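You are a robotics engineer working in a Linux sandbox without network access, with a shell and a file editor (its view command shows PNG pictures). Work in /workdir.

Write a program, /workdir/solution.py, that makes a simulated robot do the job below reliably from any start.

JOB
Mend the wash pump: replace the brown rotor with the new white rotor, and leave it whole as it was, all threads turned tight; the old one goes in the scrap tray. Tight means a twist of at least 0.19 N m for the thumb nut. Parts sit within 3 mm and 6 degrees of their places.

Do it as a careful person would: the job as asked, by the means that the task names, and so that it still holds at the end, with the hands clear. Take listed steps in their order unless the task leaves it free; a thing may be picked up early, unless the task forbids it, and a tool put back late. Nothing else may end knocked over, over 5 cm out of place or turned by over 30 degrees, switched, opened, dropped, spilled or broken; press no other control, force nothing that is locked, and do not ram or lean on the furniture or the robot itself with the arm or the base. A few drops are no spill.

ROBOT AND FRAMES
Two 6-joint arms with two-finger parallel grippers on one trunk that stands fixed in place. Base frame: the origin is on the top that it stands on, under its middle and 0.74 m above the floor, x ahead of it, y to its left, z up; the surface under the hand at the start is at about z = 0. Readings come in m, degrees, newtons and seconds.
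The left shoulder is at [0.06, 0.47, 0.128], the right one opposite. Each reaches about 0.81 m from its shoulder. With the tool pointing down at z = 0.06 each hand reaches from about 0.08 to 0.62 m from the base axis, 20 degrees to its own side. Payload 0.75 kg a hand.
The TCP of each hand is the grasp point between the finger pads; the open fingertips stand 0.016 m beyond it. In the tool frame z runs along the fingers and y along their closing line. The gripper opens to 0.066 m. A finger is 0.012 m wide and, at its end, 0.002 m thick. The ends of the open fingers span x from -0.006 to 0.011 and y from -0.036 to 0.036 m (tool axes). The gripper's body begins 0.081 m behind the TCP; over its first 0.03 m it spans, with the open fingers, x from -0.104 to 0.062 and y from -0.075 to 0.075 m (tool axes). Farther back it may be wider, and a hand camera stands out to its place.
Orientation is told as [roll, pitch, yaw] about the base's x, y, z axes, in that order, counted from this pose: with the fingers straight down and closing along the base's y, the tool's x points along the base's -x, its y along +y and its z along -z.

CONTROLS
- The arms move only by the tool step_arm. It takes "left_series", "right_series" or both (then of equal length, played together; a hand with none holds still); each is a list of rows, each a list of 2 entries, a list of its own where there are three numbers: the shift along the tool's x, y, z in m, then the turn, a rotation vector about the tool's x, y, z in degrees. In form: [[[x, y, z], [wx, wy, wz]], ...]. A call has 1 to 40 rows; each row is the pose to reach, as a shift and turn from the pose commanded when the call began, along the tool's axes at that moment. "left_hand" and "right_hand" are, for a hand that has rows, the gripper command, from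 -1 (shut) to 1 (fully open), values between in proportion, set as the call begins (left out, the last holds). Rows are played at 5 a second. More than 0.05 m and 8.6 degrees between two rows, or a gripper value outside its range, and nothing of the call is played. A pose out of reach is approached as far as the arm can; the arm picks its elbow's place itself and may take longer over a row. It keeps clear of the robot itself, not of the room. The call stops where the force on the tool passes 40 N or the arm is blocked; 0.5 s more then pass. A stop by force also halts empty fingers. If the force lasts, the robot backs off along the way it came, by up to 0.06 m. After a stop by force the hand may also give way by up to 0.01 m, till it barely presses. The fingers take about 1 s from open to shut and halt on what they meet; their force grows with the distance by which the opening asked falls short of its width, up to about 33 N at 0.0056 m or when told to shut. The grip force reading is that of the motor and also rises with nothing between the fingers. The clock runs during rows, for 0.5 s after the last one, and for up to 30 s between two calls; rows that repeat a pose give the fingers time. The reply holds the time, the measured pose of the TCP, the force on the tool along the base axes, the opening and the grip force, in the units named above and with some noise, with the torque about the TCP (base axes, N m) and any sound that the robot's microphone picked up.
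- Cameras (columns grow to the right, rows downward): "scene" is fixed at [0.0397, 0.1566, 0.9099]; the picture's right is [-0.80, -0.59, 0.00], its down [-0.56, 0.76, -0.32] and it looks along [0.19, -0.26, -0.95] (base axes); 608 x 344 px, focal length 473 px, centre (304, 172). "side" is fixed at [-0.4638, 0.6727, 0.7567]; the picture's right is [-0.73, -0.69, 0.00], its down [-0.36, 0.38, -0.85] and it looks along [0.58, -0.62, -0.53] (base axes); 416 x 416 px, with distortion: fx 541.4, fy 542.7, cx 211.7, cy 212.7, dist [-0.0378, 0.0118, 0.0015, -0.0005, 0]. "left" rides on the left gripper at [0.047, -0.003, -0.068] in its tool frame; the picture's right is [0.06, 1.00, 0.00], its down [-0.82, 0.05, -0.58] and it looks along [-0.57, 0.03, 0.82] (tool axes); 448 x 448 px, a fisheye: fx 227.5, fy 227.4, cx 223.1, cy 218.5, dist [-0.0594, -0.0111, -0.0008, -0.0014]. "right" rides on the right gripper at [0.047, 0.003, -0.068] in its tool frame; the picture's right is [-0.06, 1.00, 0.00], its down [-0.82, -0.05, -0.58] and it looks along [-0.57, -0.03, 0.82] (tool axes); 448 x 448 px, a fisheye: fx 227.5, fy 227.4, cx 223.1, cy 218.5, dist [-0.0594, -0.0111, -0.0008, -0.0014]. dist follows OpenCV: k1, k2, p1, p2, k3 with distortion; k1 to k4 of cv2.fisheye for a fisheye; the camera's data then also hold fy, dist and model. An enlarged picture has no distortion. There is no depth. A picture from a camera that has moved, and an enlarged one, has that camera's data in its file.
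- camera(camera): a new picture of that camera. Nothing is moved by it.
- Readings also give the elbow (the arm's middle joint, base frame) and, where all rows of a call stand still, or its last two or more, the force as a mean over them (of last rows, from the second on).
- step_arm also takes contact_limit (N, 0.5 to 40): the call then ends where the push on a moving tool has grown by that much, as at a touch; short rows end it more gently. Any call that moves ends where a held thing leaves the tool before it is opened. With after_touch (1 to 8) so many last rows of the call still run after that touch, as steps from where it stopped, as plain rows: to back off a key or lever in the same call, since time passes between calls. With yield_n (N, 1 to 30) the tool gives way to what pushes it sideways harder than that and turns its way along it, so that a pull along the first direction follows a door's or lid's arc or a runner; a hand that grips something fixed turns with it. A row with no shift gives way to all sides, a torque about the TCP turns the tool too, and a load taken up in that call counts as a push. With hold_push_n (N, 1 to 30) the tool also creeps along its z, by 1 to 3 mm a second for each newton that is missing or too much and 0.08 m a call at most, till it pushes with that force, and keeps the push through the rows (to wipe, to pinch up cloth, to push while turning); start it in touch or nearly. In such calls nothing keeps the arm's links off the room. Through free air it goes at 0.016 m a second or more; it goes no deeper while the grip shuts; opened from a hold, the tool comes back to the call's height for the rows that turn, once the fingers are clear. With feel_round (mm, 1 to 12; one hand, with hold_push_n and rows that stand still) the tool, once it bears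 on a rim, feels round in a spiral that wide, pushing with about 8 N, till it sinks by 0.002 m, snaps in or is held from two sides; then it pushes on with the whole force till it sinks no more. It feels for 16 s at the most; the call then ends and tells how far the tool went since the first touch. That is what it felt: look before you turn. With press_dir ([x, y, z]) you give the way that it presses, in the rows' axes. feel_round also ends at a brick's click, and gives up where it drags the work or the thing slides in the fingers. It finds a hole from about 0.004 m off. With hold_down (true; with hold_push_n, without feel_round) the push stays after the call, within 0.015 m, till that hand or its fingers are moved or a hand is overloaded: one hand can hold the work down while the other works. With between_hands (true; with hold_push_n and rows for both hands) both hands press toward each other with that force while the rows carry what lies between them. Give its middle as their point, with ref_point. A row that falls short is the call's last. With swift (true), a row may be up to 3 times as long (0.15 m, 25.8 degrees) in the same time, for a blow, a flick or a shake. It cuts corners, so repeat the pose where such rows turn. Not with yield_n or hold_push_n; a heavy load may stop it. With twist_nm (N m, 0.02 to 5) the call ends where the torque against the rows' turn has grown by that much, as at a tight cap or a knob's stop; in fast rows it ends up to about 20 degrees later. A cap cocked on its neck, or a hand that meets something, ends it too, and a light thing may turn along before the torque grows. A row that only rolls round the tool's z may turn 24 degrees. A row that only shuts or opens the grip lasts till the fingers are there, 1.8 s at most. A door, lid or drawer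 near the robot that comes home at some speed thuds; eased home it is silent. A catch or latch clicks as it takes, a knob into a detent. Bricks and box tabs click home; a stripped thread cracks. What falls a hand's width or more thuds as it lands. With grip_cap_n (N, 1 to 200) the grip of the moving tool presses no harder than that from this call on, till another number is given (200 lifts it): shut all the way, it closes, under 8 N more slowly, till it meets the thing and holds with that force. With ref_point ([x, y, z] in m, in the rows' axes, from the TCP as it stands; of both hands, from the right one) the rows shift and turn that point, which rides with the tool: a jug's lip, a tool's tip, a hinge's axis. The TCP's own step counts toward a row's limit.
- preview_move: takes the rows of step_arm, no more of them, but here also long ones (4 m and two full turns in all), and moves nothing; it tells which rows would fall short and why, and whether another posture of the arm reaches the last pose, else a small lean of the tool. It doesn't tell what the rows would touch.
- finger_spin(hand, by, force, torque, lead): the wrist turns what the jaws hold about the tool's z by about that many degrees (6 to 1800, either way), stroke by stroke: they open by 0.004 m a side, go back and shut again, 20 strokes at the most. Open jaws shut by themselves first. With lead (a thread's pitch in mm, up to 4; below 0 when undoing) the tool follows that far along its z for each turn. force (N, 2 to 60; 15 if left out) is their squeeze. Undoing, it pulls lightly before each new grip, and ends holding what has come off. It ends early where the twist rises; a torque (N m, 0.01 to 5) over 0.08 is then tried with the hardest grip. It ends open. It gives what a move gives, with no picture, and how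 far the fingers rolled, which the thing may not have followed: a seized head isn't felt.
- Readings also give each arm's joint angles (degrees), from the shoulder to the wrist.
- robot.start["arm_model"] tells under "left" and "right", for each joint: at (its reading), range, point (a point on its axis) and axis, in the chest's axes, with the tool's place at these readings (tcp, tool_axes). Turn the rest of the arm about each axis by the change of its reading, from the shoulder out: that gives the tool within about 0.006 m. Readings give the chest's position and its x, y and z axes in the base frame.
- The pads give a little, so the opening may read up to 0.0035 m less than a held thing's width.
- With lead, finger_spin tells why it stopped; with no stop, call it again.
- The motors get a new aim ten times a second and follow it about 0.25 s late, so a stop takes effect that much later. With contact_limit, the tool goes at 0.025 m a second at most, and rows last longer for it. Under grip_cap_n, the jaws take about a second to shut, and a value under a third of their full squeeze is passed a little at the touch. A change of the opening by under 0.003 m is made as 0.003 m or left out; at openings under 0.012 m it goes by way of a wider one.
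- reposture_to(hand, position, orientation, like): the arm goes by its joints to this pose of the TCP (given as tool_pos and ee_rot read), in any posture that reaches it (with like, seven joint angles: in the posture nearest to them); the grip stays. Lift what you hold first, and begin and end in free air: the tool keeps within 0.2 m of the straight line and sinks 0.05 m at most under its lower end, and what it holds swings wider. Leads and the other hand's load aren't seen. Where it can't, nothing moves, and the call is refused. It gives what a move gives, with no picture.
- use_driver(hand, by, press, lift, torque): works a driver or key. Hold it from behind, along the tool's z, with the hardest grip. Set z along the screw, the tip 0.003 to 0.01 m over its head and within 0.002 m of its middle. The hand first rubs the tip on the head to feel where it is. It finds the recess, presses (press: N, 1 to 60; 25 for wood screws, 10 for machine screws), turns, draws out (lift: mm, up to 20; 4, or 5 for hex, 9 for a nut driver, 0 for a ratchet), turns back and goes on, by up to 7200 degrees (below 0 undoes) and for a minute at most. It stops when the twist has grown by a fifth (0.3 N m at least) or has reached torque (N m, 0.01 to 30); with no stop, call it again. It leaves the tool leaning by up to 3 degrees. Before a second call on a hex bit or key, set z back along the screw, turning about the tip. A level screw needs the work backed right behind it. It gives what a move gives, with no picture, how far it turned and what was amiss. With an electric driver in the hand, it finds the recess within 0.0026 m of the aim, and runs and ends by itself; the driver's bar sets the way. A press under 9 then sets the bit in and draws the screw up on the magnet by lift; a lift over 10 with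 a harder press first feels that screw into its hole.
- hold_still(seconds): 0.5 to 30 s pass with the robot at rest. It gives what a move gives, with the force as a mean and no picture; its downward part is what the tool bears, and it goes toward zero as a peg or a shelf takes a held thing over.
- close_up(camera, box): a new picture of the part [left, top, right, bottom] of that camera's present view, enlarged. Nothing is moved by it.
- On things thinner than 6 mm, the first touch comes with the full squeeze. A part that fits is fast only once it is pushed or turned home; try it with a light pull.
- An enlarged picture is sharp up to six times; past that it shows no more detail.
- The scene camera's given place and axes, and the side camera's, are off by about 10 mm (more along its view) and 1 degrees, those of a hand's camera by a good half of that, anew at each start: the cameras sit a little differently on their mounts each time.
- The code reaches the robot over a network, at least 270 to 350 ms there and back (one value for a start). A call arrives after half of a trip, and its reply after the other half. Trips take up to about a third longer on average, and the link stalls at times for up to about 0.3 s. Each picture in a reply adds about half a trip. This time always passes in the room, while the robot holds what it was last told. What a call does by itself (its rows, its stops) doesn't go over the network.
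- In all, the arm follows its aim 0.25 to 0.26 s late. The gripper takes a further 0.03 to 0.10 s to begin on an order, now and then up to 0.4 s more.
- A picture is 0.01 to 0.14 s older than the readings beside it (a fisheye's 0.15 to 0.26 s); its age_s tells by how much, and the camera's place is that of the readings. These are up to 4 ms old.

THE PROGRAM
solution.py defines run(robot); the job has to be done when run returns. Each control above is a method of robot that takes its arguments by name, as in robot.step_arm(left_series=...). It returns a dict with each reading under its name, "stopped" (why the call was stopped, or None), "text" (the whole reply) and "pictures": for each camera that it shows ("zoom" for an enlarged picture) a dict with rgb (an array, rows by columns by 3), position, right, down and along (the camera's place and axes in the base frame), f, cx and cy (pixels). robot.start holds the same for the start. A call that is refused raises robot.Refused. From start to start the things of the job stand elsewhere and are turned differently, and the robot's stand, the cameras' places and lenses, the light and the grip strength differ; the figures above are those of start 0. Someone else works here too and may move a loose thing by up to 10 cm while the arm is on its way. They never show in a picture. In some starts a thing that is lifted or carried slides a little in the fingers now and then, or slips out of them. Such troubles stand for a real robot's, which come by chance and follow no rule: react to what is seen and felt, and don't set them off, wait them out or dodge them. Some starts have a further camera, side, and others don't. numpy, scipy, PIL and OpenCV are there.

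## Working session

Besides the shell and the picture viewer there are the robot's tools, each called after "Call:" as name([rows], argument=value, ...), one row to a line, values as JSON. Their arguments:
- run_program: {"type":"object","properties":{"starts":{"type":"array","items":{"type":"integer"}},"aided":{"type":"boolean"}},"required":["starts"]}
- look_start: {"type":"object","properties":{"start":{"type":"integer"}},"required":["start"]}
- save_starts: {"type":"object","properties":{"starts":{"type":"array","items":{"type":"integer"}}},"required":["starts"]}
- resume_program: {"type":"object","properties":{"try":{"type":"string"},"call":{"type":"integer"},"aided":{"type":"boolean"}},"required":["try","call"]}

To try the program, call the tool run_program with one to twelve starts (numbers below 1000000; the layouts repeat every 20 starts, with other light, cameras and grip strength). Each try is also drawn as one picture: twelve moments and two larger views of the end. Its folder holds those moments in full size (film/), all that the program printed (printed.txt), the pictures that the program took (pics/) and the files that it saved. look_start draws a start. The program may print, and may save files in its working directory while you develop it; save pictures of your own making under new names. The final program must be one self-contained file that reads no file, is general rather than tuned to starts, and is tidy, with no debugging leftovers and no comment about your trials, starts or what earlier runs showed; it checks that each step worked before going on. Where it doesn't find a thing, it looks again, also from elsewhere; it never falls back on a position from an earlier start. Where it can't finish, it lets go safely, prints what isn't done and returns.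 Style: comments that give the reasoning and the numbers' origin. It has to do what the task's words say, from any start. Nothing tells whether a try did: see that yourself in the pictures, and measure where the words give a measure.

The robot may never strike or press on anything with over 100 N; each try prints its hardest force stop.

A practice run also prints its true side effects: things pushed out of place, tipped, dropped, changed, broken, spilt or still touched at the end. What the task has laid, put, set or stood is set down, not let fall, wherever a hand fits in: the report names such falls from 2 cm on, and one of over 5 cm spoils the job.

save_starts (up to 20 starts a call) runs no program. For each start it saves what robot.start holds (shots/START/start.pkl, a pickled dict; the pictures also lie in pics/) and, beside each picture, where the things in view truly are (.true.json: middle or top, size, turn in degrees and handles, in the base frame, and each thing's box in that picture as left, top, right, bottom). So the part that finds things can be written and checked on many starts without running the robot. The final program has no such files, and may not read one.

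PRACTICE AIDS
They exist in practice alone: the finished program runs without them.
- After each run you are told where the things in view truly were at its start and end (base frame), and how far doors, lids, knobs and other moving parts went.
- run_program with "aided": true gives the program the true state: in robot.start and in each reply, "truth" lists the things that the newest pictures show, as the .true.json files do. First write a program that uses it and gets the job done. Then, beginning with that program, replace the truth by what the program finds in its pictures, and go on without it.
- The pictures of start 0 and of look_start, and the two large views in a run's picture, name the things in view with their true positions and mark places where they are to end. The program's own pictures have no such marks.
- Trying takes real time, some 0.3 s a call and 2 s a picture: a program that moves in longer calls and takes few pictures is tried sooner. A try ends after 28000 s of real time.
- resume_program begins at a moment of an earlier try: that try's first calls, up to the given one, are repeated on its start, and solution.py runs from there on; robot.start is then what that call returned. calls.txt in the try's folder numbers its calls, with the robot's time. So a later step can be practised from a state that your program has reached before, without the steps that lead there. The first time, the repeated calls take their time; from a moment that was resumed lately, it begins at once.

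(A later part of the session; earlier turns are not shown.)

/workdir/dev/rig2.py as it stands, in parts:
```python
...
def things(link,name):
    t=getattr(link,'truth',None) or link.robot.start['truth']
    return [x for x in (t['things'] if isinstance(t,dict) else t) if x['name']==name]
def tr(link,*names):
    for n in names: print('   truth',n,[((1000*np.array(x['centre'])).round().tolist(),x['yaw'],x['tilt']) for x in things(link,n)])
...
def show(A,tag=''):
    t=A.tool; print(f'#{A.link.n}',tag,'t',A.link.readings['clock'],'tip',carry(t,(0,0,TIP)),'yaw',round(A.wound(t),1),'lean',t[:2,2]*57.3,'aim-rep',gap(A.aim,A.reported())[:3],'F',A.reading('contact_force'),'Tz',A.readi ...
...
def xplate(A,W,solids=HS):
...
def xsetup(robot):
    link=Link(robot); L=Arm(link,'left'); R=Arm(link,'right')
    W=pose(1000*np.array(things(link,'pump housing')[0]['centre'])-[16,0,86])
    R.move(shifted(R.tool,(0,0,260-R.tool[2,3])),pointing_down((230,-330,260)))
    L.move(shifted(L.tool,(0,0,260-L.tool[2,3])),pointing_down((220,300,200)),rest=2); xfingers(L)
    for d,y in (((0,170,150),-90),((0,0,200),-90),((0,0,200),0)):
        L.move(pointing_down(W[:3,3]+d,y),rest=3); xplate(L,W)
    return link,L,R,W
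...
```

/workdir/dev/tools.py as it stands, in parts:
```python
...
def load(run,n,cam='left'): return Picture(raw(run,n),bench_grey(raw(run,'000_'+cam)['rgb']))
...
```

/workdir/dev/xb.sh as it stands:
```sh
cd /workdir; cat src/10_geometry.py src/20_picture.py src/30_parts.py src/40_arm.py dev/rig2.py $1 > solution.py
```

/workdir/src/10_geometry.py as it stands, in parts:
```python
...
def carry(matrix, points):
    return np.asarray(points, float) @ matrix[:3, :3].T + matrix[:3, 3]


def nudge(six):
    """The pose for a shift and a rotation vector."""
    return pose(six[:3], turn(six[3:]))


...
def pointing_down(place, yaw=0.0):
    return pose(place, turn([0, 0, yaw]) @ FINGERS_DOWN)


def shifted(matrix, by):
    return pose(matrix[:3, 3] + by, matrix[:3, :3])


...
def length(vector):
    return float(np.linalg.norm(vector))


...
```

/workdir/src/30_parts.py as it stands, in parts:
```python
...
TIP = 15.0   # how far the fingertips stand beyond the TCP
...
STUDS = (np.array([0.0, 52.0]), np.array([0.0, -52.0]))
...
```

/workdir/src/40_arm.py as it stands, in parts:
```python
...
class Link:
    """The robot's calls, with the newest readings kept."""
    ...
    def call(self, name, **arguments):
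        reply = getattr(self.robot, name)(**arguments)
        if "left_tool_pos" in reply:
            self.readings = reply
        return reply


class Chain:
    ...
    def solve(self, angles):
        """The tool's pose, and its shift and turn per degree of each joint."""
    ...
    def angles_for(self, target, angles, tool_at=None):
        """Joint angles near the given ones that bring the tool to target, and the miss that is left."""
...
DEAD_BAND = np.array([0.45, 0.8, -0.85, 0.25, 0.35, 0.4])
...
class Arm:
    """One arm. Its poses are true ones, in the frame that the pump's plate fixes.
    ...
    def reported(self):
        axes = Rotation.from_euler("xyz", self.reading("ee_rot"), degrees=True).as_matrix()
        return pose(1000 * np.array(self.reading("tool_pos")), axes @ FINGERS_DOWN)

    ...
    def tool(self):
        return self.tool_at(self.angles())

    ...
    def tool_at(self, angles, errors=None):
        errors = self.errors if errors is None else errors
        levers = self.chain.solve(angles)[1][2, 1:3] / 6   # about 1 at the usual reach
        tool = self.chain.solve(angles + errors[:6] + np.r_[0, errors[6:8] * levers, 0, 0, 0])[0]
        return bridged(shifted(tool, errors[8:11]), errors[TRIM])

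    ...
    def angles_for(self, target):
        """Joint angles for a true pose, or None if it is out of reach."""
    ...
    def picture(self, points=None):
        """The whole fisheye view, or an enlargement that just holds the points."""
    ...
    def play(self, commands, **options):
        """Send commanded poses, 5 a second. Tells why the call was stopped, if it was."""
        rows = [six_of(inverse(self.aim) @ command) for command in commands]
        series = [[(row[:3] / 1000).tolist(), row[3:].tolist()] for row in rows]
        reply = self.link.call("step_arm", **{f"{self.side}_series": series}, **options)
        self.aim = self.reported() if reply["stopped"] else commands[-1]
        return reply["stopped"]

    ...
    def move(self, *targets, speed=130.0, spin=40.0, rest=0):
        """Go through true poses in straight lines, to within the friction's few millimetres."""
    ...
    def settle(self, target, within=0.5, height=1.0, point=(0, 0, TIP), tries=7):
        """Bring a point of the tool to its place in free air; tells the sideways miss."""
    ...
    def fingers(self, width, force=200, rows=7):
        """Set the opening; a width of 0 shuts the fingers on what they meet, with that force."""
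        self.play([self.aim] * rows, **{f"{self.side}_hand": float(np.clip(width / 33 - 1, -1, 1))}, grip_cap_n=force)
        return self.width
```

View /workdir/pics/m.png

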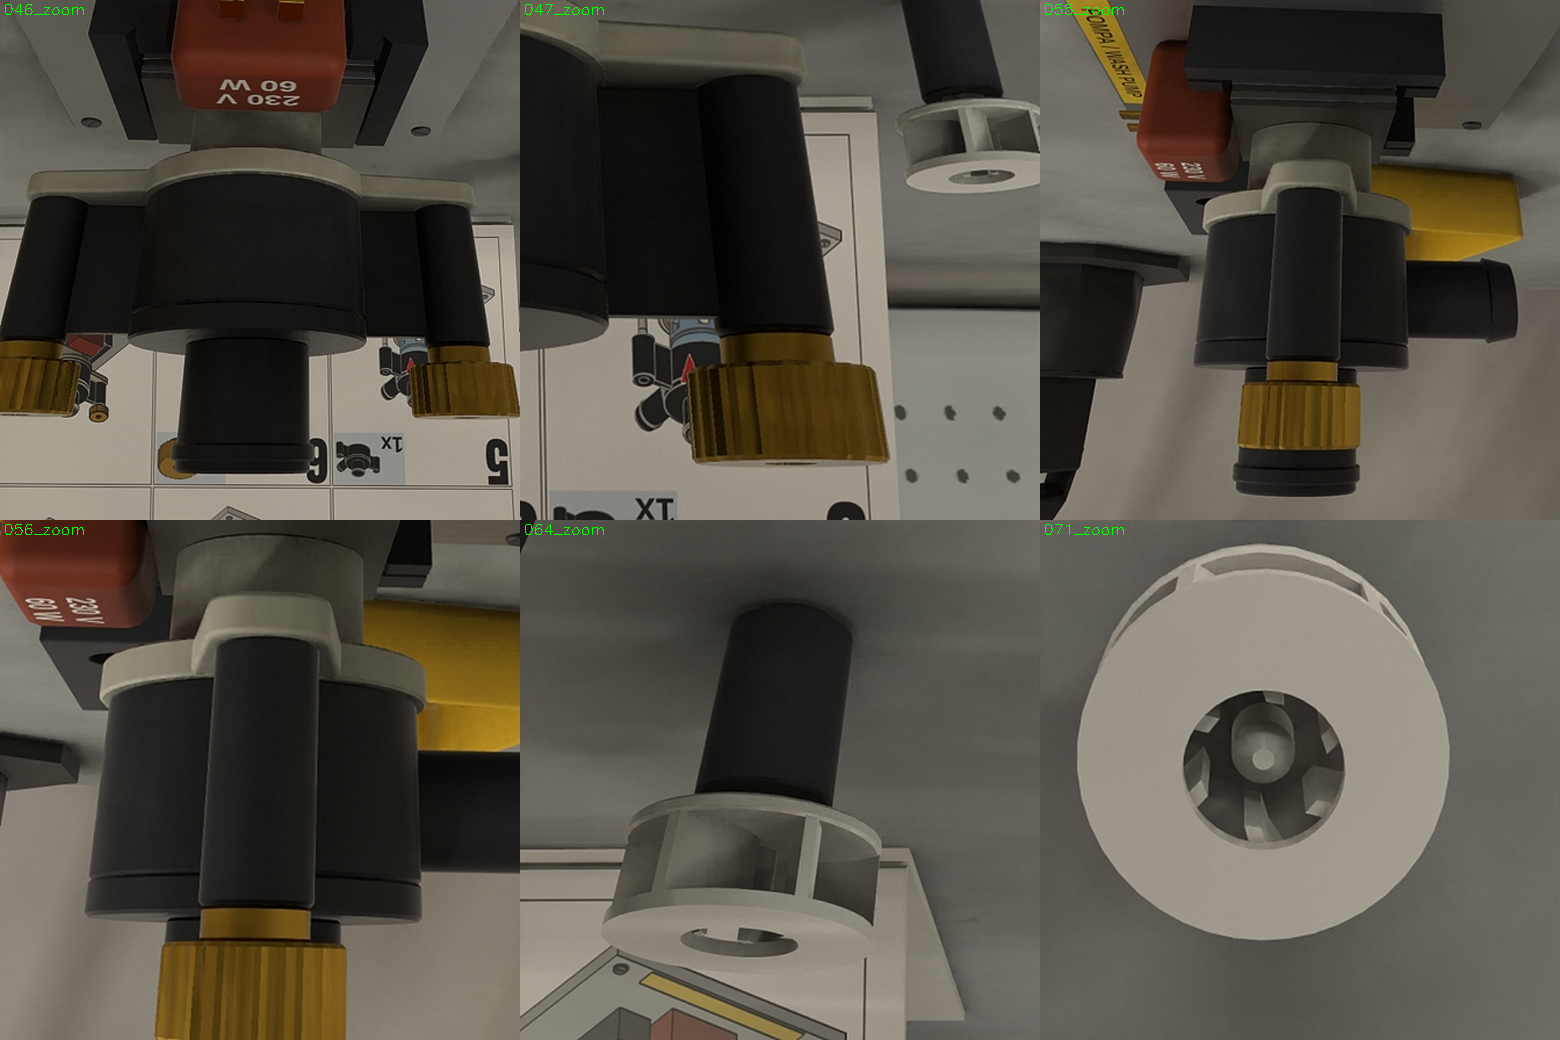

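View /workdir/start0/pics/000_side.png

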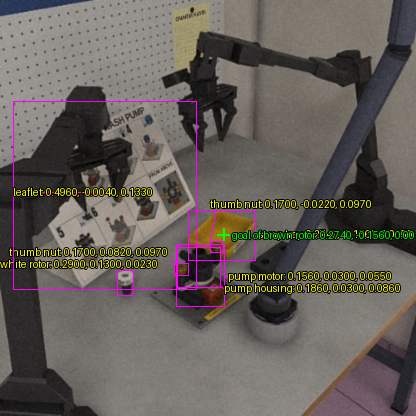

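```bash
cd /workdir; python - <<'E'
import pickle
s=pickle.load(open('shots/1/start.pkl','rb'))
print(s['arm_model']['left']['range'], s['arm_model']['left']['axis'][-1], s['arm_model']['left']['at'])
print(s['arm_model']['right']['range'])
import json
t=json.load(open('shots/1/pics/000_scene.true.json')) if __import__('os').path.exists('shots/1/pics/000_scene.true.json') else None
print(t)
E
cat >> src/40_arm.py <<'E'

    def roll(self, by, width=None, force=200, wait=0, pace=20.0, **options):
        """Turn the wrist alone, counterclockwise from above, after setting the fingers."""
        angles = -np.linspace(0, by, int(np.ceil(abs(by) / pace)) + 1)[1:]
        series = [[[0, 0, 0], [0, 0, angle]] for angle in [0.0] * wait + angles.tolist()]
        if width is not None:
            options.update({f"{self.side}_hand": float(np.clip(width / 33 - 1, -1, 1)), "grip_cap_n": force})
        reply = self.link.call("step_arm", **{f"{self.side}_series": series}, **options)
        self.aim = self.reported() if reply["stopped"] else self.aim @ nudge([0, 0, 0, 0, 0, -by])
        return reply["stopped"]
E
cat > dev/e6.py <<'E'
def main(robot):
    link,L,R,W=xsetup(robot)
    for stud in STUDS[:1]:
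        c=carry(W,np.r_[stud,0])
        L.fingers(34)
        L.settle(pointing_down(c+[0,0,125+TIP],-170)); xplate(L,W); show(L,'above')
        print(L.settle(pointing_down(c+[0,0,112+TIP],-170))); show(L,'near')
        print(L.settle(pointing_down(c+[0,0,95.5+TIP],-170))); show(L,'round')
        box=c+np.array([[x,y,100] for x in(-25,25) for y in (-25,25)])
        for i in range(20):
            s=L.roll(240,0,20,6); show(L,f'turned {s}')
            L.picture(box); tr(link,'thumb nut')
            s=L.roll(-240,33,200,4)
            nz=[x for x in things(link,'thumb nut')][0]['centre'][2]*1000
            if i%3==2: L.settle(pointing_down(c+[0,0,nz-1.5+TIP],-170))
        show(L,'end'); L.picture(box); tr(link,'thumb nut')
E
sh dev/xb.sh dev/e6.py
```

```text
[[-175.0, 175.0], [-104.0, 70.0], [0.0, 0.0], [2.0, 178.0], [-175.0, 175.0], [-105.0, 126.0], [-175.0, 175.0]] [0.0134, -0.0154, 0.9998] [51.54, 14.72, 0.0, 70.01, 0.05, 96.45, 51.21]
[[-175.0, 175.0], [-104.0, 70.0], [0.0, 0.0], [2.0, 178.0], [-175.0, 175.0], [-105.0, 126.0], [-175.0, 175.0]]
{'time_s': 0.0, 'things': [{'name': 'pump motor', 'centre': [0.206, 0.03, 0.055], 'size': [0.122, 0.091, 0.094], 'yaw': -90.0, 'tilt': 0, 'foot_top_z': [0.008, 0.102], 'box': [229, 183, 280, 216]}, {'name': 'white rotor', 'centre': [0.155, -0.1, 0.023], 'size': [0.034, 0.034, 0.046], 'yaw': -164.0, 'tilt': 0, 'foot_top_z': [0.0, 0.046], 'box': [302, 209, 316, 223]}, {'name': 'diffuser ring', 'centre': [0.22, 0.03, 0.071], 'size': [0.046, 0.046, 0.025], 'yaw': -90.0, 'tilt': 0, 'foot_top_z': [0.058, 0.083]}, {'name': 'pump housing', 'centre': [0.236, 0.03, 0.086], 'size': [0.12, 0.09, 0.056], 'yaw': -90.0, 'tilt': 0, 'foot_top_z': [0.058, 0.114], 'box': [232, 164, 270, 203]}, {'name': 'thumb nut', 'centre': [0.22, 0.082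, 0.097], 'size': [0.025, 0.025, 0.014], 'yaw': -90.0, 'tilt': 0, 'foot_top_z': [0.09, 0.104], 'box': [225, 184, 236, 195]}, {'name': 'thumb nut', 'centre': [0.22, -0.022, 0.097], 'size': [0.025, 0.025, 0.014], 'yaw': -90.0, 'tilt': 0, 'foot_top_z': [0.09, 0.104], 'box': [270, 182, 280, 193]}, {'name': 'brown rotor', 'centre': [0.22, 0.03, 0.055], 'size': [0.034, 0.034, 0.046], 'yaw': -90.0, 'tilt': 0, 'foot_top_z': [0.032, 0.078], 'box': [250, 186, 257, 193]}, {'name': 'scrap', 'top': [0.335, -0.171, 0.004], 'size': [0.144, 0.104], 'yaw': -96.0}, {'name': 'scrap tray', 'centre': [0.335, -0.171, 0.015], 'size': [0.15, 0.11, 0.03], 'yaw': -96.0, 'tilt': 0, 'foot_top_z': [0.0, 0.03], 'box': [303, 124, 363, 170]}, {'name': 'leaflet', 'centre': [0.594, -0.086, 0.133], 'size': [0.42, 0.193, 0.265], 'yaw': -83.0, 'tilt': 0, 'foot_top_z': [0.0, 0.265], 'box': [197, 0, 386, 102]}]}
```

Call:
run_program(starts=[1], aided=true)

```text
start 1: the program ran to its end; ended at 388 s after 105 calls; force stops 0; side effects: none; picture: runs/009_start1/film.png
truly, at the start (base frame, m): pump motor middle [0.206, 0.03, 0.055], turned -90.0 degrees; white rotor middle [0.155, -0.1, 0.023], turned -164.0 degrees; diffuser ring middle [0.22, 0.03, 0.071], turned -90.0 degrees; pump housing middle [0.236, 0.03, 0.086], turned -90.0 degrees; thumb nut middle [0.22, 0.082, 0.097], turned -90.0 degrees; thumb nut middle [0.22, -0.022, 0.097], turned -90.0 degrees; brown rotor middle [0.22, 0.03, 0.055], turned -90.0 degrees; scrap top [0.335, -0.171, 0.004], turned -96.0 degrees; scrap tray middle [0.335, -0.171, 0.015], turned -96.0 degrees; leaflet middle [0.594, -0.086, 0.133], turned -83.0 degrees
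truly, at the end (base frame, m): pump motor middle [0.206, 0.03, 0.055], turned -90.0 degrees; white rotor middle [0.155, -0.1, 0.023], turned -164.0 degrees; diffuser ring middle [0.221, 0.03, 0.071], turned -90.0 degrees; pump housing middle [0.237, 0.03, 0.086], turned -90.0 degrees; thumb nut middle [0.22, 0.081, 0.103], turned 25.0 degrees; thumb nut middle [0.221, -0.022, 0.097], turned -90.0 degrees; brown rotor middle [0.221, 0.03, 0.055], turned -90.0 degrees; scrap top [0.335, -0.171, 0.004], turned -96.0 degrees; scrap tray middle [0.335, -0.171, 0.015], turned -96.0 degrees; leaflet middle [0.594, -0.086, 0.133], turned -83.0 degrees
 aim-rep [-0.18 -0.17  1.17] F [0.8, -1.0, 0.9] Tz -0.01 w 23.4 18.4
   truth thumb nut [([221.0, 81.0, 103.0], 23.0, 0), ([221.0, -22.0, 97.0], -90.0, 0)]
#70 turned None t 261.0 tip [220.3   81.71 103.36] yaw 69.5 lean [ 0.09 -0.18] aim-rep [-0.48 -0.67  0.77] F [1.3, -3.7, 2.5] Tz -0.05 w 23.4 17.9
   truth thumb nut [([221.0, 81.0, 103.0], -97.0, 0), ([221.0, -22.0, 97.0], -90.0, 0)]
#74 turned None t 276.2 tip [220.06  81.2  102.24] yaw 69.3 lean [ 0.04 -0.27] aim-rep [-0.13 -0.29  1.61] F [0.5, -1.5, 0.1] Tz -0.05 w 23.4 18.5
   truth thumb nut [([220.0, 81.0, 104.0], 143.0, 0), ([221.0, -22.0, 97.0], -90.0, 0)]
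#77 turned None t 286.0 tip [220.17  81.34 103.15] yaw 69.4 lean [-0.01 -0.14] aim-rep [-0.23 -0.39  0.71] F [-0.2, -0.4, -0.1] Tz -0.06 w 23.4 18.0
   truth thumb nut [([220.0, 81.0, 103.0], 24.0, 0), ([221.0, -22.0, 97.0], -90.0, 0)]
#80 turned None t 296.0 tip [220.17  81.44 103.35] yaw 69.3 lean [-0.01 -0.13] aim-rep [-0.23 -0.49  0.51] F [0.4, -0.8, 2.6] Tz -0.07 w 23.4 18.5
   truth thumb nut [([221.0, 81.0, 103.0], -96.0, 0), ([221.0, -22.0, 97.0], -90.0, 0)]
#87 turned None t 327.5 tip [220.16  81.15 101.36] yaw 69.8 lean [ 0.04 -0.07] aim-rep [-0.39 -0.26  2.65] F [1.3, -2.2, -0.1] Tz -0.04 w 23.4 17.3
   truth thumb nut [([221.0, 81.0, 103.0], 144.0, 0), ([221.0, -22.0, 97.0], -90.0, 0)]
#90 turned None t 337.2 tip [220.38  81.69 102.17] yaw 69.7 lean [-0.01  0.07] aim-rep [-0.59 -0.76  1.85] F [0.5, -1.0, -1.0] Tz -0.05 w 23.4 17.8
   truth thumb nut [([221.0, 81.0, 103.0], 25.0, 1), ([221.0, -22.0, 97.0], -90.0, 0)]
#93 turned None t 347.0 tip [220.4   81.77 102.48] yaw 69.5 lean [0.08 0.04] aim-rep [-0.59 -0.86  1.55] F [-0.3, 0.3, -0.2] Tz -0.03 w 23.4 18.1
   truth thumb nut [([221.0, 82.0, 103.0], -96.0, 0), ([221.0, -22.0, 97.0], -90.0, 0)]
#99 turned None t 373.1 tip [219.87  82.28 102.16] yaw 69.9 lean [-0.05 -0.03] aim-rep [-0.78 -0.98  1.31] F [-1.3, 0.4, -0.3] Tz -0.02 w 23.4 18.1
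   truth thumb nut [([220.0, 82.0, 103.0], 146.0, 0), ([221.0, -22.0, 97.0], -90.0, 0)]
#102 turned None t 382.7 tip [219.99  81.65 102.46] yaw 69.6 lean [ 0.04 -0.06] aim-rep [-0.88 -0.38  1.01] F [-0.1, 0.9, 0.2] Tz -0.07 w 23.4 17.3
   truth thumb nut [([220.0, 81.0, 103.0], 25.0, 0), ([221.0, -22.0, 97.0], -90.0, 0)]
#104 end t 387.5 tip [220.82  81.61 102.49] yaw -169.0 lean [ 0.19 -0.15] aim-rep [-1.68 -0.38  1.01] F [0.2, 0.0, -0.4] Tz 0.03 w 33.3 0.0
   truth thumb nut [([220.0, 81.0, 103.0], 25.0, 0), ([221.0, -22.0, 97.0], -90.0, 0)]
```

```bash
cd /workdir; cut -c1-200 runs/009_start1/printed.txt | head -32; ls runs/009_start1/pics | tr '\n' ' '
```

```text
#17 above t 50.0 tip [220.76  81.93 123.85] yaw -169.7 lean [ 0.01 -0.11] aim-rep [-0.55 -0.76  2.91] F [0.1, -0.5, -0.8] Tz -0.03 w 33.9 0.1
0.3721033869156254
#19 near t 61.5 tip [220.04  82.37 110.99] yaw -170.2 lean [0.03 0.2 ] aim-rep [-0.61 -1.37  2.41] F [0.5, -0.9, -0.2] Tz -0.04 w 33.9 0.1
0.10830006002608877
#22 round t 73.5 tip [219.96  81.9   95.06] yaw -169.9 lean [-0.08 -0.04] aim-rep [-0.39 -0.81  2.53] F [-0.1, -1.7, -1.0] Tz 0.03 w 33.9 0.1
#23 turned None t 78.3 tip [219.19  81.93  95.87] yaw 69.2 lean [-0.04  0.08] aim-rep [ 0.41 -0.81  1.73] F [-0.3, -0.1, -0.1] Tz -0.09 w 23.4 18.6
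   truth thumb nut [([220.0, 82.0, 98.0], 147.0, 0), ([220.0, -22.0, 97.0], -90.0, 0)]
#26 turned None t 87.9 tip [219.43  82.04  96.69] yaw 69.4 lean [0.   0.16] aim-rep [ 0.21 -0.91  0.93] F [-0.3, -0.9, 1.5] Tz -0.11 w 23.4 19.2
   truth thumb nut [([220.0, 82.0, 98.0], 27.0, 0), ([220.0, -22.0, 97.0], -90.0, 0)]
#29 turned None t 97.5 tip [219.51  82.02  97.47] yaw 69.2 lean [-0.04  0.08] aim-rep [ 0.11 -0.91  0.13] F [-1.0, 0.1, 2.1] Tz -0.06 w 23.4 17.0
   truth thumb nut [([220.0, 82.0, 99.0], -94.0, 0), ([220.0, -22.0, 97.0], -90.0, 0)]
#34 turned None t 118.0 tip [219.63  81.72  98.67] yaw 69.1 lean [-0.04  0.09] aim-rep [ 0.03 -0.12  0.5 ] F [1.4, -1.1, 0.8] Tz -0.07 w 23.4 18.2
   truth thumb nut [([220.0, 82.0, 100.0], 145.0, 0), ([220.0, -22.0, 97.0], -90.0, 0)]
#37 turned None t 127.7 tip [219.36  81.69  99.18] yaw 69.1 lean [0.06 0.05] aim-rep [ 0.33 -0.12  0.  ] F [0.6, -2.1, 3.1] Tz -0.09 w 23.4 18.2
   truth thumb nut [([220.0, 82.0, 100.0], 24.0, 0), ([220.0, -22.0, 97.0], -90.0, 0)]
#40 turned None t 137.4 tip [219.52  81.55  99.55] yaw 69.5 lean [-0.01 -0.15] aim-rep [ 0.13 -0.02 -0.4 ] F [0.2, -1.0, 2.3] Tz -0.1 w 23.4 19.4
   truth thumb nut [([220.0, 82.0, 101.0], -96.0, 0), ([220.0, -22.0, 97.0], -90.0, 0)]
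#49 turned None t 179.7 tip [219.4   81.57  99.74] yaw 69.3 lean [-0.11 -0.1 ] aim-rep [-0.09 -0.76  2.07] F [1.1, -0.7, 1.3] Tz -0.04 w 23.4 18.4
   truth thumb nut [([220.0, 82.0, 102.0], 144.0, 0), ([221.0, -22.0, 97.0], -90.0, 0)]
#52 turned None t 189.3 tip [220.14  81.45 100.85] yaw 69.2 lean [-0.02 -0.13] aim-rep [-0.79 -0.66  0.97] F [1.4, -1.2, 3.5] Tz -0.11 w 23.4 17.6
   truth thumb nut [([221.0, 82.0, 102.0], 23.0, 0), ([221.0, -22.0, 97.0], -90.0, 0)]
#55 turned None t 198.9 tip [220.31  81.86 101.2 ] yaw 69.5 lean [ 0.16 -0.  ] aim-rep [-0.89 -1.06  0.67] F [-0.7, 2.1, 4.1] Tz -0.09 w 23.7 17.7
   truth thumb nut [([221.0, 81.0, 103.0], -97.0, 0), ([221.0, -23.0, 97.0], -90.0, 0)]
#64 turned None t 241.4 tip [219.79  82.06 102.47] yaw 69.4 lean [ 0.03 -0.05] aim-rep [ 0.02 -0.97  1.67] F [-0.6, 0.9, 0.2] Tz -0.06 w 23.7 18.2
   truth thumb nut [([220.0, 81.0, 103.0], 143.0, 0), ([221.0, -22.0, 97.0], -90.0, 0)]
#67 turned None t 251.2 tip [219.97  81.2  102.94] yaw 69.3 lean [ 0.04 -0.27] aim-rep [-0.18 -0.17  1.17] F [0.8, -1.0, 0.9] Tz -0.01 w 23.4 18.4
   truth thumb nut [([221.0, 81.0, 103.0], 23.0, 0), ([221.0, -22.0, 97.0], -90.0, 0)]
#70 turned None t 261.0 tip [220.3   81.71 103.36] yaw 69.5 lean [ 0.09 -0.18] aim-rep [-0.48 -0.67  0.77] F [1.3, -3.7, 2.5] Tz -0.05 w 23.4 17.9
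   truth thumb nut [([221.0, 81.0, 103.0], -97.0, 0), ([221.0, -22.0, 97.0], -90.0, 0)]
#74 turned None t 276.2 tip [220.06  81.2  102.24] yaw 69.3 lean [ 0.04 -0.27] aim-rep [-0.13 -0.29  1.61] F [0.5, -1.5, 0.1] Tz -0.05 w 23.4 18.5
   truth thumb nut [([220.0, 81.0, 104.0], 143.0, 0), ([221.0, -22.0, 97.0], -90.0, 0)]
#77 turned None t 286.0 tip [220.17  81.34 103.15] yaw 69.4 lean [-0.01 -0.14] aim-rep [-0.23 -0.39  0.71] F [-0.2, -0.4, -0.1] Tz -0.06 w 23.4 18.0
000_left.json 000_left.png 000_right.json 000_right.png 000_scene.json 000_scene.png 000_side.json 000_side.png 004_zoom.json 004_zoom.png 006_zoom.json 006_zoom.png 009_zoom.json 009_zoom.png 011_zoom.json 011_zoom.png 025_zoom.json 025_zoom.png 036_zoom.json 036_zoom.png 041_zoom.json 041_zoom.png 045_zoom.json 045_zoom.png 052_zoom.json 052_zoom.png 056_zoom.json 056_zoom.png 060_zoom.json 060_zoom.png 073_zoom.json 073_zoom.png 077_zoom.json 077_zoom.png 080_zoom.json 080_zoom.png 092_zoom.json 092_zoom.png 096_zoom.json 096_zoom.png 100_zoom.json 100_zoom.png 105_zoom.json 105_zoom.png 108_zoom.json 108_zoom.png 112_zoom.json 112_zoom.png 120_zoom.json 120_zoom.png 124_zoom.json 124_zoom.png 127_zoom.json 127_zoom.png 135_zoom.json 135_zoom.png 138_zoom.json 138_zoom.png 140_zoom.json 140_zoom.png 
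```

```bash
cd /workdir; cat > dev/e7.py <<'E'
def glide(A,target,ff,dither,speed=15):
    q1=A.angles_for(target); q0=A.q
    n=max(2,int(5*length(target[:3,3]-A.tool_at(q0)[:3,3])/speed)); n+=n%2
    lead=ff*np.abs(DEAD_BAND)*np.clip((q1-q0)/0.03,-1,1)
    cmds=[A.chain.solve(q0+(q1-q0)*(i+1)/n+A.droop+lead+dither*(-1)**i*DEAD_BAND)[0] for i in range(n)]
    if dither: cmds.append(A.chain.solve(q1+A.droop+lead)[0])
    A.play(cmds); A.q=q1
    return carry(A.tool,(0,0,TIP))-carry(target,(0,0,TIP)), A.angles()-q1, q1-q0
def main(robot):
    link=Link(robot); L=Arm(link,'left'); R=Arm(link,'right')
    R.move(shifted(R.tool,(0,0,260-R.tool[2,3])),pointing_down((230,-330,260)))
    L.move(shifted(L.tool,(0,0,260-L.tool[2,3])))
    for p in ((220,30,210),(250,250,140)):
        for ff,di in ((0,0),(1,0),(0,1),(0,1.3),(0.5,0.6)):
            T=pointing_down(p); L.settle(T); L.q=L.angles_for(T); print(p,'ff',ff,'di',di,'start',carry(L.tool,(0,0,TIP))-carry(T,(0,0,TIP)))
            for dz in (-6,-20,-50,-44,-20):
                e,dq,mv=glide(L,shifted(T,(0,0,dz)),ff,di); print('   ',dz,e,dq, mv if dz==-20 and ff==0 and di==0 else '')
E
sh dev/xb.sh dev/e7.py
```

```text
(no output)
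```

Call:
run_program(starts=[1,2], aided=true)

```text
start 1: the program ran to its end; ended at 243 s after 85 calls; force stops 0; side effects: none; picture: runs/010_start1/film.png
truly, at the start (base frame, m): pump motor middle [0.206, 0.03, 0.055], turned -90.0 degrees; white rotor middle [0.155, -0.1, 0.023], turned -164.0 degrees; diffuser ring middle [0.22, 0.03, 0.071], turned -90.0 degrees; pump housing middle [0.236, 0.03, 0.086], turned -90.0 degrees; thumb nut middle [0.22, 0.082, 0.097], turned -90.0 degrees; thumb nut middle [0.22, -0.022, 0.097], turned -90.0 degrees; brown rotor middle [0.22, 0.03, 0.055], turned -90.0 degrees; scrap top [0.335, -0.171, 0.004], turned -96.0 degrees; scrap tray middle [0.335, -0.171, 0.015], turned -96.0 degrees; leaflet middle [0.594, -0.086, 0.133], turned -83.0 degrees
truly, at the end (base frame, m): pump motor middle [0.206, 0.03, 0.055], turned -90.0 degrees; white rotor middle [0.155, -0.1, 0.023], turned -164.0 degrees; diffuser ring middle [0.22, 0.03, 0.071], turned -90.0 degrees; pump housing middle [0.236, 0.03, 0.086], turned -90.0 degrees; thumb nut middle [0.22, 0.082, 0.097], turned -90.0 degrees; thumb nut middle [0.22, -0.022, 0.097], turned -90.0 degrees; brown rotor middle [0.22, 0.03, 0.055], turned -90.0 degrees; scrap top [0.335, -0.171, 0.004], turned -96.0 degrees; scrap tray middle [0.335, -0.171, 0.015], turned -96.0 degrees
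 0.68 -3.2 ] [ 0.05  0.12  0.43 -0.2  -0.3  -0.14] 
    -20 [-0.75  0.78 -4.2 ] [ 0.01  0.06  0.71  0.09 -0.42 -0.09] 
(220, 30, 210) ff 0.5 di 0.6 start [-0.4  -0.25  0.8 ]
    -6 [-0.33  0.1  -0.5 ] [-0.01 -0.03  0.14  0.09 -0.07 -0.2 ] 
    -20 [-0.35  0.28 -2.9 ] [-0.01  0.2   0.24  0.08 -0.09 -0.21] 
    -50 [-0.63 -0.1  -1.6 ] [ 0.03  0.03  0.26  0.09 -0.26  0.13] 
    -44 [0.2  0.15 1.  ] [ 0.    0.12 -0.39 -0.07  0.45  0.11] 
    -20 [ 0.4   0.13 -1.1 ] [-0.04  0.08  0.09 -0.03 -0.07  0.16] 
(250, 250, 140) ff 0 di 0 start [-0.1   0.27  0.8 ]
    -6 [ 1.48 -1.4   4.2 ] [-0.07 -0.24 -0.6   0.04  0.34 -0.08] 
    -20 [ 1.78 -1.83  4.9 ] [-0.1  -0.29 -0.71  0.11  0.42 -0.14] [ 0.    0.99  1.84  0.   -2.83 -0.  ]
    -50 [ 1.58 -2.43  4.7 ] [ 0.   -0.32 -0.66  0.11  0.41 -0.05] 
    -44 [-1.13  1.11 -1.7 ] [-0.06  0.3   0.04  0.13  0.29 -0.12] 
    -20 [-1.08  1.68 -4.2 ] [-0.11  0.64  0.2   0.08  0.15 -0.14] [-0.   -2.02 -2.89 -0.    4.91  0.  ]
(250, 250, 140) ff 1 di 0 start [ 0.43 -0.05 -0.1 ]
    -6 [-0.86  1.26 -3.1 ] [-0.08  0.52  0.1   0.07  0.23 -0.1 ] 
    -20 [-0.73  1.13 -3.  ] [-0.07  0.47  0.13  0.06  0.11 -0.1 ] 
    -50 [-1.06  1.03 -3.5 ] [-0.07  0.6   0.1   0.14  0.07 -0.14] 
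    -44 [ 1.65 -1.75  4.1 ] [-0.01 -0.13 -0.74 -0.02  0.58  0.  ] 
    -20 [ 1.65 -0.98  4.2 ] [-0.15 -0.22 -0.63  0.05  0.5  -0.17] 
(250, 250, 140) ff 0 di 1 start [ 0.2   0.23 -0.1 ]
    -6 [0.4  0.42 3.  ] [-0.26 -0.36 -0.24  0.21  0.37 -0.33] 
    -20 [1.1 0.3 2.8] [-0.17 -0.51 -0.05 -0.04 -0.01 -0.16] 
    -50 [ 0.48 -1.1   3.4 ] [ 0.05 -0.46 -0.24  0.04  0.19  0.03] 
    -44 [-1.5   1.18 -1.5 ] [-0.01  0.13  0.18  0.12  0.18 -0.16] 
    -20 [-1.73  1.73 -2.7 ] [-0.    0.24  0.3   0.06  0.16 -0.13] 
(250, 250, 140) ff 0 di 1.3 start [ 0.3   0.43 -0.9 ]
    -6 [0.13 0.77 1.  ] [-0.11 -0.26  0.06 -0.01  0.05 -0.21] 
    -20 [ 0.75 -0.25  2.2 ] [-0.06 -0.23 -0.21 -0.02  0.16 -0.06] 
    -50 [ 0.68 -0.05  2.2 ] [-0.02 -0.36 -0.08 -0.11  0.09  0.03] 
    -44 [-0.5  -0.07 -1.  ] [ 0.13  0.1   0.11 -0.07 -0.13  0.26] 
    -20 [ 0.07  1.13 -1.1 ] [ 0.03  0.24 -0.03 -0.27  0.23  0.23] 
(250, 250, 140) ff 0.5 di 0.6 start [0.1  0.53 0.1 ]
    -6 [-0.83  0.77 -0.3 ] [-0.08 -0.2   0.26  0.15 -0.08 -0.13] 
    -20 [-0.7   0.25  0.1 ] [-0.02 -0.23  0.22  0.14 -0.14 -0.08] 
    -50 [-0.3  -0.25 -0.2 ] [-0.02 -0.08  0.13  0.15 -0.2  -0.19] 
    -44 [-0.7   0.27  0.3 ] [ 0.02 -0.2   0.15  0.07 -0.03 -0.01] 
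    -20 [-0.7   0.57  0.9 ] [-0.02 -0.28  0.11  0.07  0.1  -0.04]

start 2: the program ran to its end; ended at 292 s after 92 calls; force stops 0; side effects: none; picture: runs/010_start2/film.png
truly, at the start (base frame, m): pump motor middle [0.156, 0.08, 0.055], turned -90.0 degrees; white rotor middle [0.076, 0.204, 0.023], turned -120.0 degrees; diffuser ring middle [0.17, 0.08, 0.071], turned -90.0 degrees; pump housing middle [0.186, 0.08, 0.086], turned -90.0 degrees; thumb nut middle [0.17, 0.132, 0.097], turned -90.0 degrees; thumb nut middle [0.17, 0.028, 0.097], turned -90.0 degrees; brown rotor middle [0.17, 0.08, 0.055], turned -90.0 degrees; scrap top [0.23, -0.181, 0.004], turned -82.0 degrees; leaflet middle [0.456, -0.013, 0.133], turned -83.0 degrees; scrap tray middle [0.23, -0.181, 0.015], turned -82.0 degrees
truly, at the end (base frame, m): pump motor middle [0.156, 0.08, 0.055], turned -90.0 degrees; white rotor middle [0.076, 0.204, 0.023], turned -120.0 degrees; pump housing middle [0.186, 0.08, 0.086], turned -90.0 degrees; thumb nut middle [0.17, 0.132, 0.097], turned -90.0 degrees; thumb nut middle [0.17, 0.028, 0.097], turned -90.0 degrees; brown rotor middle [0.17, 0.08, 0.055], turned -90.0 degrees; scrap top [0.23, -0.181, 0.004], turned -82.0 degrees; scrap tray middle [0.23, -0.181, 0.015], turned -82.0 degrees; leaflet middle [0.456, -0.013, 0.133], turned -83.0 degrees
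 2.01 -2.1 ] [-0.12 -0.01  0.41 -0.14 -0.03 -0.02] 
    -20 [ 0.25  1.8  -3.6 ] [-0.13  0.    0.69  0.05 -0.24 -0.03] 
(220, 30, 210) ff 0.5 di 0.6 start [ 0.07  0.2  -0.8 ]
    -6 [-0.13  0.13 -1.1 ] [-0.02  0.06  0.12  0.06 -0.05  0.19] 
    -20 [ 0.1  -0.45 -0.4 ] [-0.02 -0.06  0.17  0.07 -0.3   0.18] 
    -50 [-0.1   0.35  0.4 ] [-0.03 -0.23  0.29  0.07 -0.24  0.16] 
    -44 [-0.53  1.13  1.3 ] [-0.01 -0.18  0.03  0.06  0.28  0.18] 
    -20 [-0.53  0.8   1.2 ] [-0.02 -0.18  0.04  0.09  0.17  0.19] 
(250, 250, 140) ff 0 di 0 start [-0.5   0.02  0.9 ]
    -6 [ 2.06 -2.99  5.6 ] [-0.12 -0.54 -0.57  0.28 -0.12 -0.01] 
    -20 [ 1.56 -2.59  4.4 ] [-0.09 -0.62 -0.25  0.29 -0.35 -0.01] [-0.    0.99  1.84  0.   -2.82 -0.  ]
    -50 [ 2.18 -3.19  5.  ] [-0.05 -0.65 -0.36  0.21 -0.28  0.04] 
    -44 [-0.4  -0.18 -1.  ] [-0.06 -0.08  0.31  0.22 -0.45  0.04] 
    -20 [-1.21  1.03 -3.9 ] [-0.13  0.24  0.55  0.26 -0.46 -0.03] [ 0.   -2.02 -2.89 -0.    4.91  0.  ]
(250, 250, 140) ff 1 di 0 start [-0.37  0.07 -0.2 ]
    -6 [-0.73  0.75 -2.8 ] [ 0.05  0.14  0.42 -0.06 -0.35  0.07] 
    -20 [-0.33  0.05 -2.8 ] [ 0.08  0.32  0.25 -0.06 -0.35  0.1 ] 
    -50 [-0.53  0.25 -3.  ] [ 0.09  0.34  0.27 -0.06 -0.4   0.12] 
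    -44 [ 1.68 -2.73  3.8 ] [ 0.03 -0.16 -0.63  0.11  0.22 -0.02] 
    -20 [ 1.18 -1.93  3.4 ] [-0.   -0.24 -0.45  0.11  0.11 -0.04] 
(250, 250, 140) ff 0 di 1 start [-0.   0.4  0.5]
    -6 [0.75 0.25 2.3 ] [-0.13 -0.29 -0.17 -0.02  0.18  0.08] 
    -20 [0.18 0.55 0.6 ] [-0.03 -0.34  0.23 -0.1  -0.24 -0.09] 
    -50 [ 1.68 -0.    2.2 ] [-0.28 -0.35 -0.09  0.04 -0.06 -0.2 ] 
    -44 [-0.71  2.   -3.7 ] [-0.18  0.37  0.39  0.05 -0.2  -0.11] 
    -20 [-1.63  2.03 -3.9 ] [-0.06  0.31  0.49  0.05 -0.09 -0.08] 
(250, 250, 140) ff 0 di 1.3 start [-0.2  0.4  0. ]
    -6 [ 0.05 -0.03 -0.2 ] [ 0.06 -0.12  0.16 -0.09 -0.25 -0.21] 
    -20 [ 0.68 -0.18  0.8 ] [-0.06 -0.25  0.09 -0.03 -0.27 -0.25] 
    -50 [ 1.75 -0.6   1.7 ] [-0.26 -0.17 -0.18  0.13 -0.08 -0.33] 
    -44 [-0.2  0.2 -0.4] [ 0.   -0.01  0.1  -0.   -0.09 -0.2 ] 
    -20 [-0.8   2.05 -1.9 ] [-0.05 -0.13  0.53 -0.14 -0.25  0.01] 
(250, 250, 140) ff 0.5 di 0.6 start [ 0.1 -0.4 -0.3]
    -6 [-0.73 -0.48 -1.2 ] [-0.03 -0.05  0.3   0.29 -0.41 -0.33] 
    -20 [-1.25 -0.03 -1.2 ] [ 0.03 -0.02  0.27  0.23 -0.19 -0.16] 
    -50 [-0.33 -0.95 -0.4 ] [ 0.02  0.07  0.01  0.24 -0.17 -0.09] 
    -44 [ 0.27 -0.47  0.2 ] [ 0.01  0.17 -0.23  0.01  0.2  -0.09] 
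    -20 [-0.03  0.33 -0.1 ] [-0.05  0.06 -0.04  0.01  0.12 -0.05]
```

```bash
cd /workdir; cat runs/010_start1/printed.txt; head -30 runs/010_start2/printed.txt
```

```text
(220, 30, 210) ff 0 di 0 start [-0.5  -0.17  0.9 ]
    -6 [-0.27 -0.67  0.5 ] [ 0.12  0.19 -0.39 -0.13  0.26  0.11] 
    -20 [-0.2  -0.72 -2.4 ] [ 0.1   0.37 -0.12 -0.1   0.03  0.1 ] [ 0.   -0.15  2.91 -0.   -2.76 -0.  ]
    -50 [-0.07 -1.5   0.2 ] [ 0.11  0.27 -0.46 -0.09  0.15  0.12] 
    -44 [-1.05  1.48 -5.1 ] [ 0.08  0.28  0.54 -0.05 -0.09  0.08] 
    -20 [-0.75  1.18 -6.2 ] [ 0.06  0.29  0.74 -0.05 -0.3   0.06] [-0.   -0.1  -4.43 -0.    4.53  0.  ]
(220, 30, 210) ff 1 di 0 start [ 0.33  0.13 -0.1 ]
    -6 [-0.43  1.03 -3.1 ] [-0.02 -0.19  0.9   0.06 -0.57  0.08] 
    -20 [-0.4  -0.03 -0.  ] [ 0.03 -0.11  0.17  0.03 -0.15  0.13] 
    -50 [-1.35  1.11 -4.7 ] [ 0.09  0.12  0.72  0.05 -0.39  0.08] 
    -44 [ 0.45 -0.25  2.7 ] [ 0.01 -0.15 -0.27 -0.12  0.17  0.12] 
    -20 [0.35 0.12 3.1 ] [-0.01 -0.28 -0.16 -0.09  0.09  0.09] 
(220, 30, 210) ff 0 di 1 start [ 0.13 -0.63  0.7 ]
    -6 [-0.98 -0.02 -3.  ] [ 0.03  0.22  0.23  0.18 -0.07  0.04] 
    -20 [-0.45 -0.42 -2.6 ] [ 0.03  0.34 -0.04  0.09  0.05  0.03] 
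    -50 [ 1.53  0.45 -0.2 ] [-0.12  0.15 -0.19 -0.16  0.2  -0.21] 
    -44 [-0.15  2.64 -4.3 ] [-0.04  0.25  0.43 -0.12  0.23 -0.13] 
    -20 [ 0.22  1.06 -5.  ] [-0.1   0.34  0.42  0.08 -0.1  -0.11] 
(220, 30, 210) ff 0 di 1.3 start [0.27 0.33 0.3 ]
    -6 [-0.83 -1.3  -1.5 ] [ 0.11  0.23 -0.07  0.09 -0.12 -0.19] 
    -20 [-0.75  0.38 -1.9 ] [ 0.03  0.15  0.13  0.08  0.07 -0.27] 
    -50 [ 1.03 -1.08  0.  ] [-0.08  0.04 -0.06  0.01 -0.29 -0.28] 
    -44 [ 0.13  0.68 -3.2 ] [ 0.05  0.12  0.43 -0.2  -0.3  -0.14] 
    -20 [-0.75  0.78 -4.2 ] [ 0.01  0.06  0.71  0.09 -0.42 -0.09] 
(220, 30, 210) ff 0.5 di 0.6 start [-0.4  -0.25  0.8 ]
    -6 [-0.33  0.1  -0.5 ] [-0.01 -0.03  0.14  0.09 -0.07 -0.2 ] 
    -20 [-0.35  0.28 -2.9 ] [-0.01  0.2   0.24  0.08 -0.09 -0.21] 
    -50 [-0.63 -0.1  -1.6 ] [ 0.03  0.03  0.26  0.09 -0.26  0.13] 
    -44 [0.2  0.15 1.  ] [ 0.    0.12 -0.39 -0.07  0.45  0.11] 
    -20 [ 0.4   0.13 -1.1 ] [-0.04  0.08  0.09 -0.03 -0.07  0.16] 
(250, 250, 140) ff 0 di 0 start [-0.1   0.27  0.8 ]
    -6 [ 1.48 -1.4   4.2 ] [-0.07 -0.24 -0.6   0.04  0.34 -0.08] 
    -20 [ 1.78 -1.83  4.9 ] [-0.1  -0.29 -0.71  0.11  0.42 -0.14] [ 0.    0.99  1.84  0.   -2.83 -0.  ]
    -50 [ 1.58 -2.43  4.7 ] [ 0.   -0.32 -0.66  0.11  0.41 -0.05] 
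    -44 [-1.13  1.11 -1.7 ] [-0.06  0.3   0.04  0.13  0.29 -0.12] 
    -20 [-1.08  1.68 -4.2 ] [-0.11  0.64  0.2   0.08  0.15 -0.14] [-0.   -2.02 -2.89 -0.    4.91  0.  ]
(250, 250, 140) ff 1 di 0 start [ 0.43 -0.05 -0.1 ]
    -6 [-0.86  1.26 -3.1 ] [-0.08  0.52  0.1   0.07  0.23 -0.1 ] 
    -20 [-0.73  1.13 -3.  ] [-0.07  0.47  0.13  0.06  0.11 -0.1 ] 
    -50 [-1.06  1.03 -3.5 ] [-0.07  0.6   0.1   0.14  0.07 -0.14] 
    -44 [ 1.65 -1.75  4.1 ] [-0.01 -0.13 -0.74 -0.02  0.58  0.  ] 
    -20 [ 1.65 -0.98  4.2 ] [-0.15 -0.22 -0.63  0.05  0.5  -0.17] 
(250, 250, 140) ff 0 di 1 start [ 0.2   0.23 -0.1 ]
    -6 [0.4  0.42 3.  ] [-0.26 -0.36 -0.24  0.21  0.37 -0.33] 
    -20 [1.1 0.3 2.8] [-0.17 -0.51 -0.05 -0.04 -0.01 -0.16] 
    -50 [ 0.48 -1.1   3.4 ] [ 0.05 -0.46 -0.24  0.04  0.19  0.03] 
    -44 [-1.5   1.18 -1.5 ] [-0.01  0.13  0.18  0.12  0.18 -0.16] 
    -20 [-1.73  1.73 -2.7 ] [-0.    0.24  0.3   0.06  0.16 -0.13] 
(250, 250, 140) ff 0 di 1.3 start [ 0.3   0.43 -0.9 ]
    -6 [0.13 0.77 1.  ] [-0.11 -0.26  0.06 -0.01  0.05 -0.21] 
    -20 [ 0.75 -0.25  2.2 ] [-0.06 -0.23 -0.21 -0.02  0.16 -0.06] 
    -50 [ 0.68 -0.05  2.2 ] [-0.02 -0.36 -0.08 -0.11  0.09  0.03] 
    -44 [-0.5  -0.07 -1.  ] [ 0.13  0.1   0.11 -0.07 -0.13  0.26] 
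    -20 [ 0.07  1.13 -1.1 ] [ 0.03  0.24 -0.03 -0.27  0.23  0.23] 
(250, 250, 140) ff 0.5 di 0.6 start [0.1  0.53 0.1 ]
    -6 [-0.83  0.77 -0.3 ] [-0.08 -0.2   0.26  0.15 -0.08 -0.13] 
    -20 [-0.7   0.25  0.1 ] [-0.02 -0.23  0.22  0.14 -0.14 -0.08] 
    -50 [-0.3  -0.25 -0.2 ] [-0.02 -0.08  0.13  0.15 -0.2  -0.19] 
    -44 [-0.7   0.27  0.3 ] [ 0.02 -0.2   0.15  0.07 -0.03 -0.01] 
    -20 [-0.7   0.57  0.9 ] [-0.02 -0.28  0.11  0.07  0.1  -0.04] 
(220, 30, 210) ff 0 di 0 start [-0.4  0.3  0.8]
    -6 [ 0.13 -0.85  2.2 ] [ 0.03  0.04 -0.49 -0.03  0.22 -0.07] 
    -20 [ 0.13 -1.45  1.5 ] [ 0.06  0.14 -0.51 -0.03  0.14 -0.04] [-0.   -0.15  2.91 -0.   -2.76 -0.  ]
    -50 [-0.07 -1.38  2.3 ] [ 0.06 -0.02 -0.41  0.01  0.12 -0.04] 
    -44 [-0.63  1.48 -2.9 ] [ 0.01 -0.05  0.63 -0.01 -0.27 -0.09] 
    -20 [-0.55  0.8  -2.5 ] [ 0.01  0.15  0.24  0.05  0.05 -0.09] [ 0.   -0.1  -4.43 -0.    4.53  0.  ]
(220, 30, 210) ff 1 di 0 start [ 0.55  0.1  -0.6 ]
    -6 [ 0.27  0.95 -0.6 ] [-0.15 -0.33  0.63  0.16 -0.45 -0.14] 
    -20 [ 0.17  0.75 -0.5 ] [-0.13 -0.28  0.53  0.16 -0.4  -0.12] 
    -50 [-0.03  1.75 -2.8 ] [-0.08 -0.13  0.73  0.03 -0.38 -0.08] 
    -44 [ 0.9  -0.43  3.6 ] [-0.1   0.04 -0.75  0.03  0.62 -0.1 ] 
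    -20 [ 1.23 -0.6   4.9 ] [-0.14 -0.09 -0.79  0.04  0.48 -0.13] 
(220, 30, 210) ff 0 di 1 start [ 0.3 -0.2 -1.2]
    -6 [ 0.83 -1.13 -1.9 ] [-0.02  0.17  0.09 -0.06 -0.39 -0.02] 
    -20 [ 0.7  -1.43 -1.3 ] [-0.04  0.27 -0.18  0.03 -0.19 -0.04] 
    -50 [ 1.15 -0.43 -1.6 ] [-0.04  0.07  0.2  -0.15 -0.43 -0.13] 
    -44 [ 0.4  1.  -1.9] [-0.03  0.16  0.12 -0.14  0.1  -0.02] 
    -20 [-0.68  0.18 -2.9 ] [-0.01  0.23  0.2   0.18 -0.04 -0.11] 
(220, 30, 210) ff 0 di 1.3 start [-0.37  0.33  0.3 ]
    -6 [ 1.7  -0.33  0.  ] [-0.2   0.13 -0.2   0.03 -0.02 -0.19] 
    -20 [ 1.    0.33 -2.5 ] [-0.11  0.08  0.35 -0.03 -0.34  0.09] 
    -50 [ 1.13  0.27 -0.3 ] [-0.11 -0.07  0.17 -0.06 -0.22 -0.01] 
    -44 [ 0.9   2.01 -2.1 ] [-0.12 -0.01  0.41 -0.14 -0.03 -0.02] 
    -20 [ 0.25  1.8  -3.6 ] [-0.13  0.    0.69  0.05 -0.24 -0.03] 
(220, 30, 210) ff 0.5 di 0.6 start [ 0.07  0.2  -0.8 ]
    -6 [-0.13  0.13 -1.1 ] [-0.02  0.06  0.12  0.06 -0.05  0.19] 
    -20 [ 0.1  -0.45 -0.4 ] [-0.02 -0.06  0.17  0.07 -0.3   0.18] 
    -50 [-0.1   0.35  0.4 ] [-0.03 -0.23  0.29  0.07 -0.24  0.16] 
    -44 [-0.53  1.13  1.3 ] [-0.01 -0.18  0.03  0.06  0.28  0.18] 
    -20 [-0.53  0.8   1.2 ] [-0.02 -0.18  0.04  0.09  0.17  0.19] 
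```

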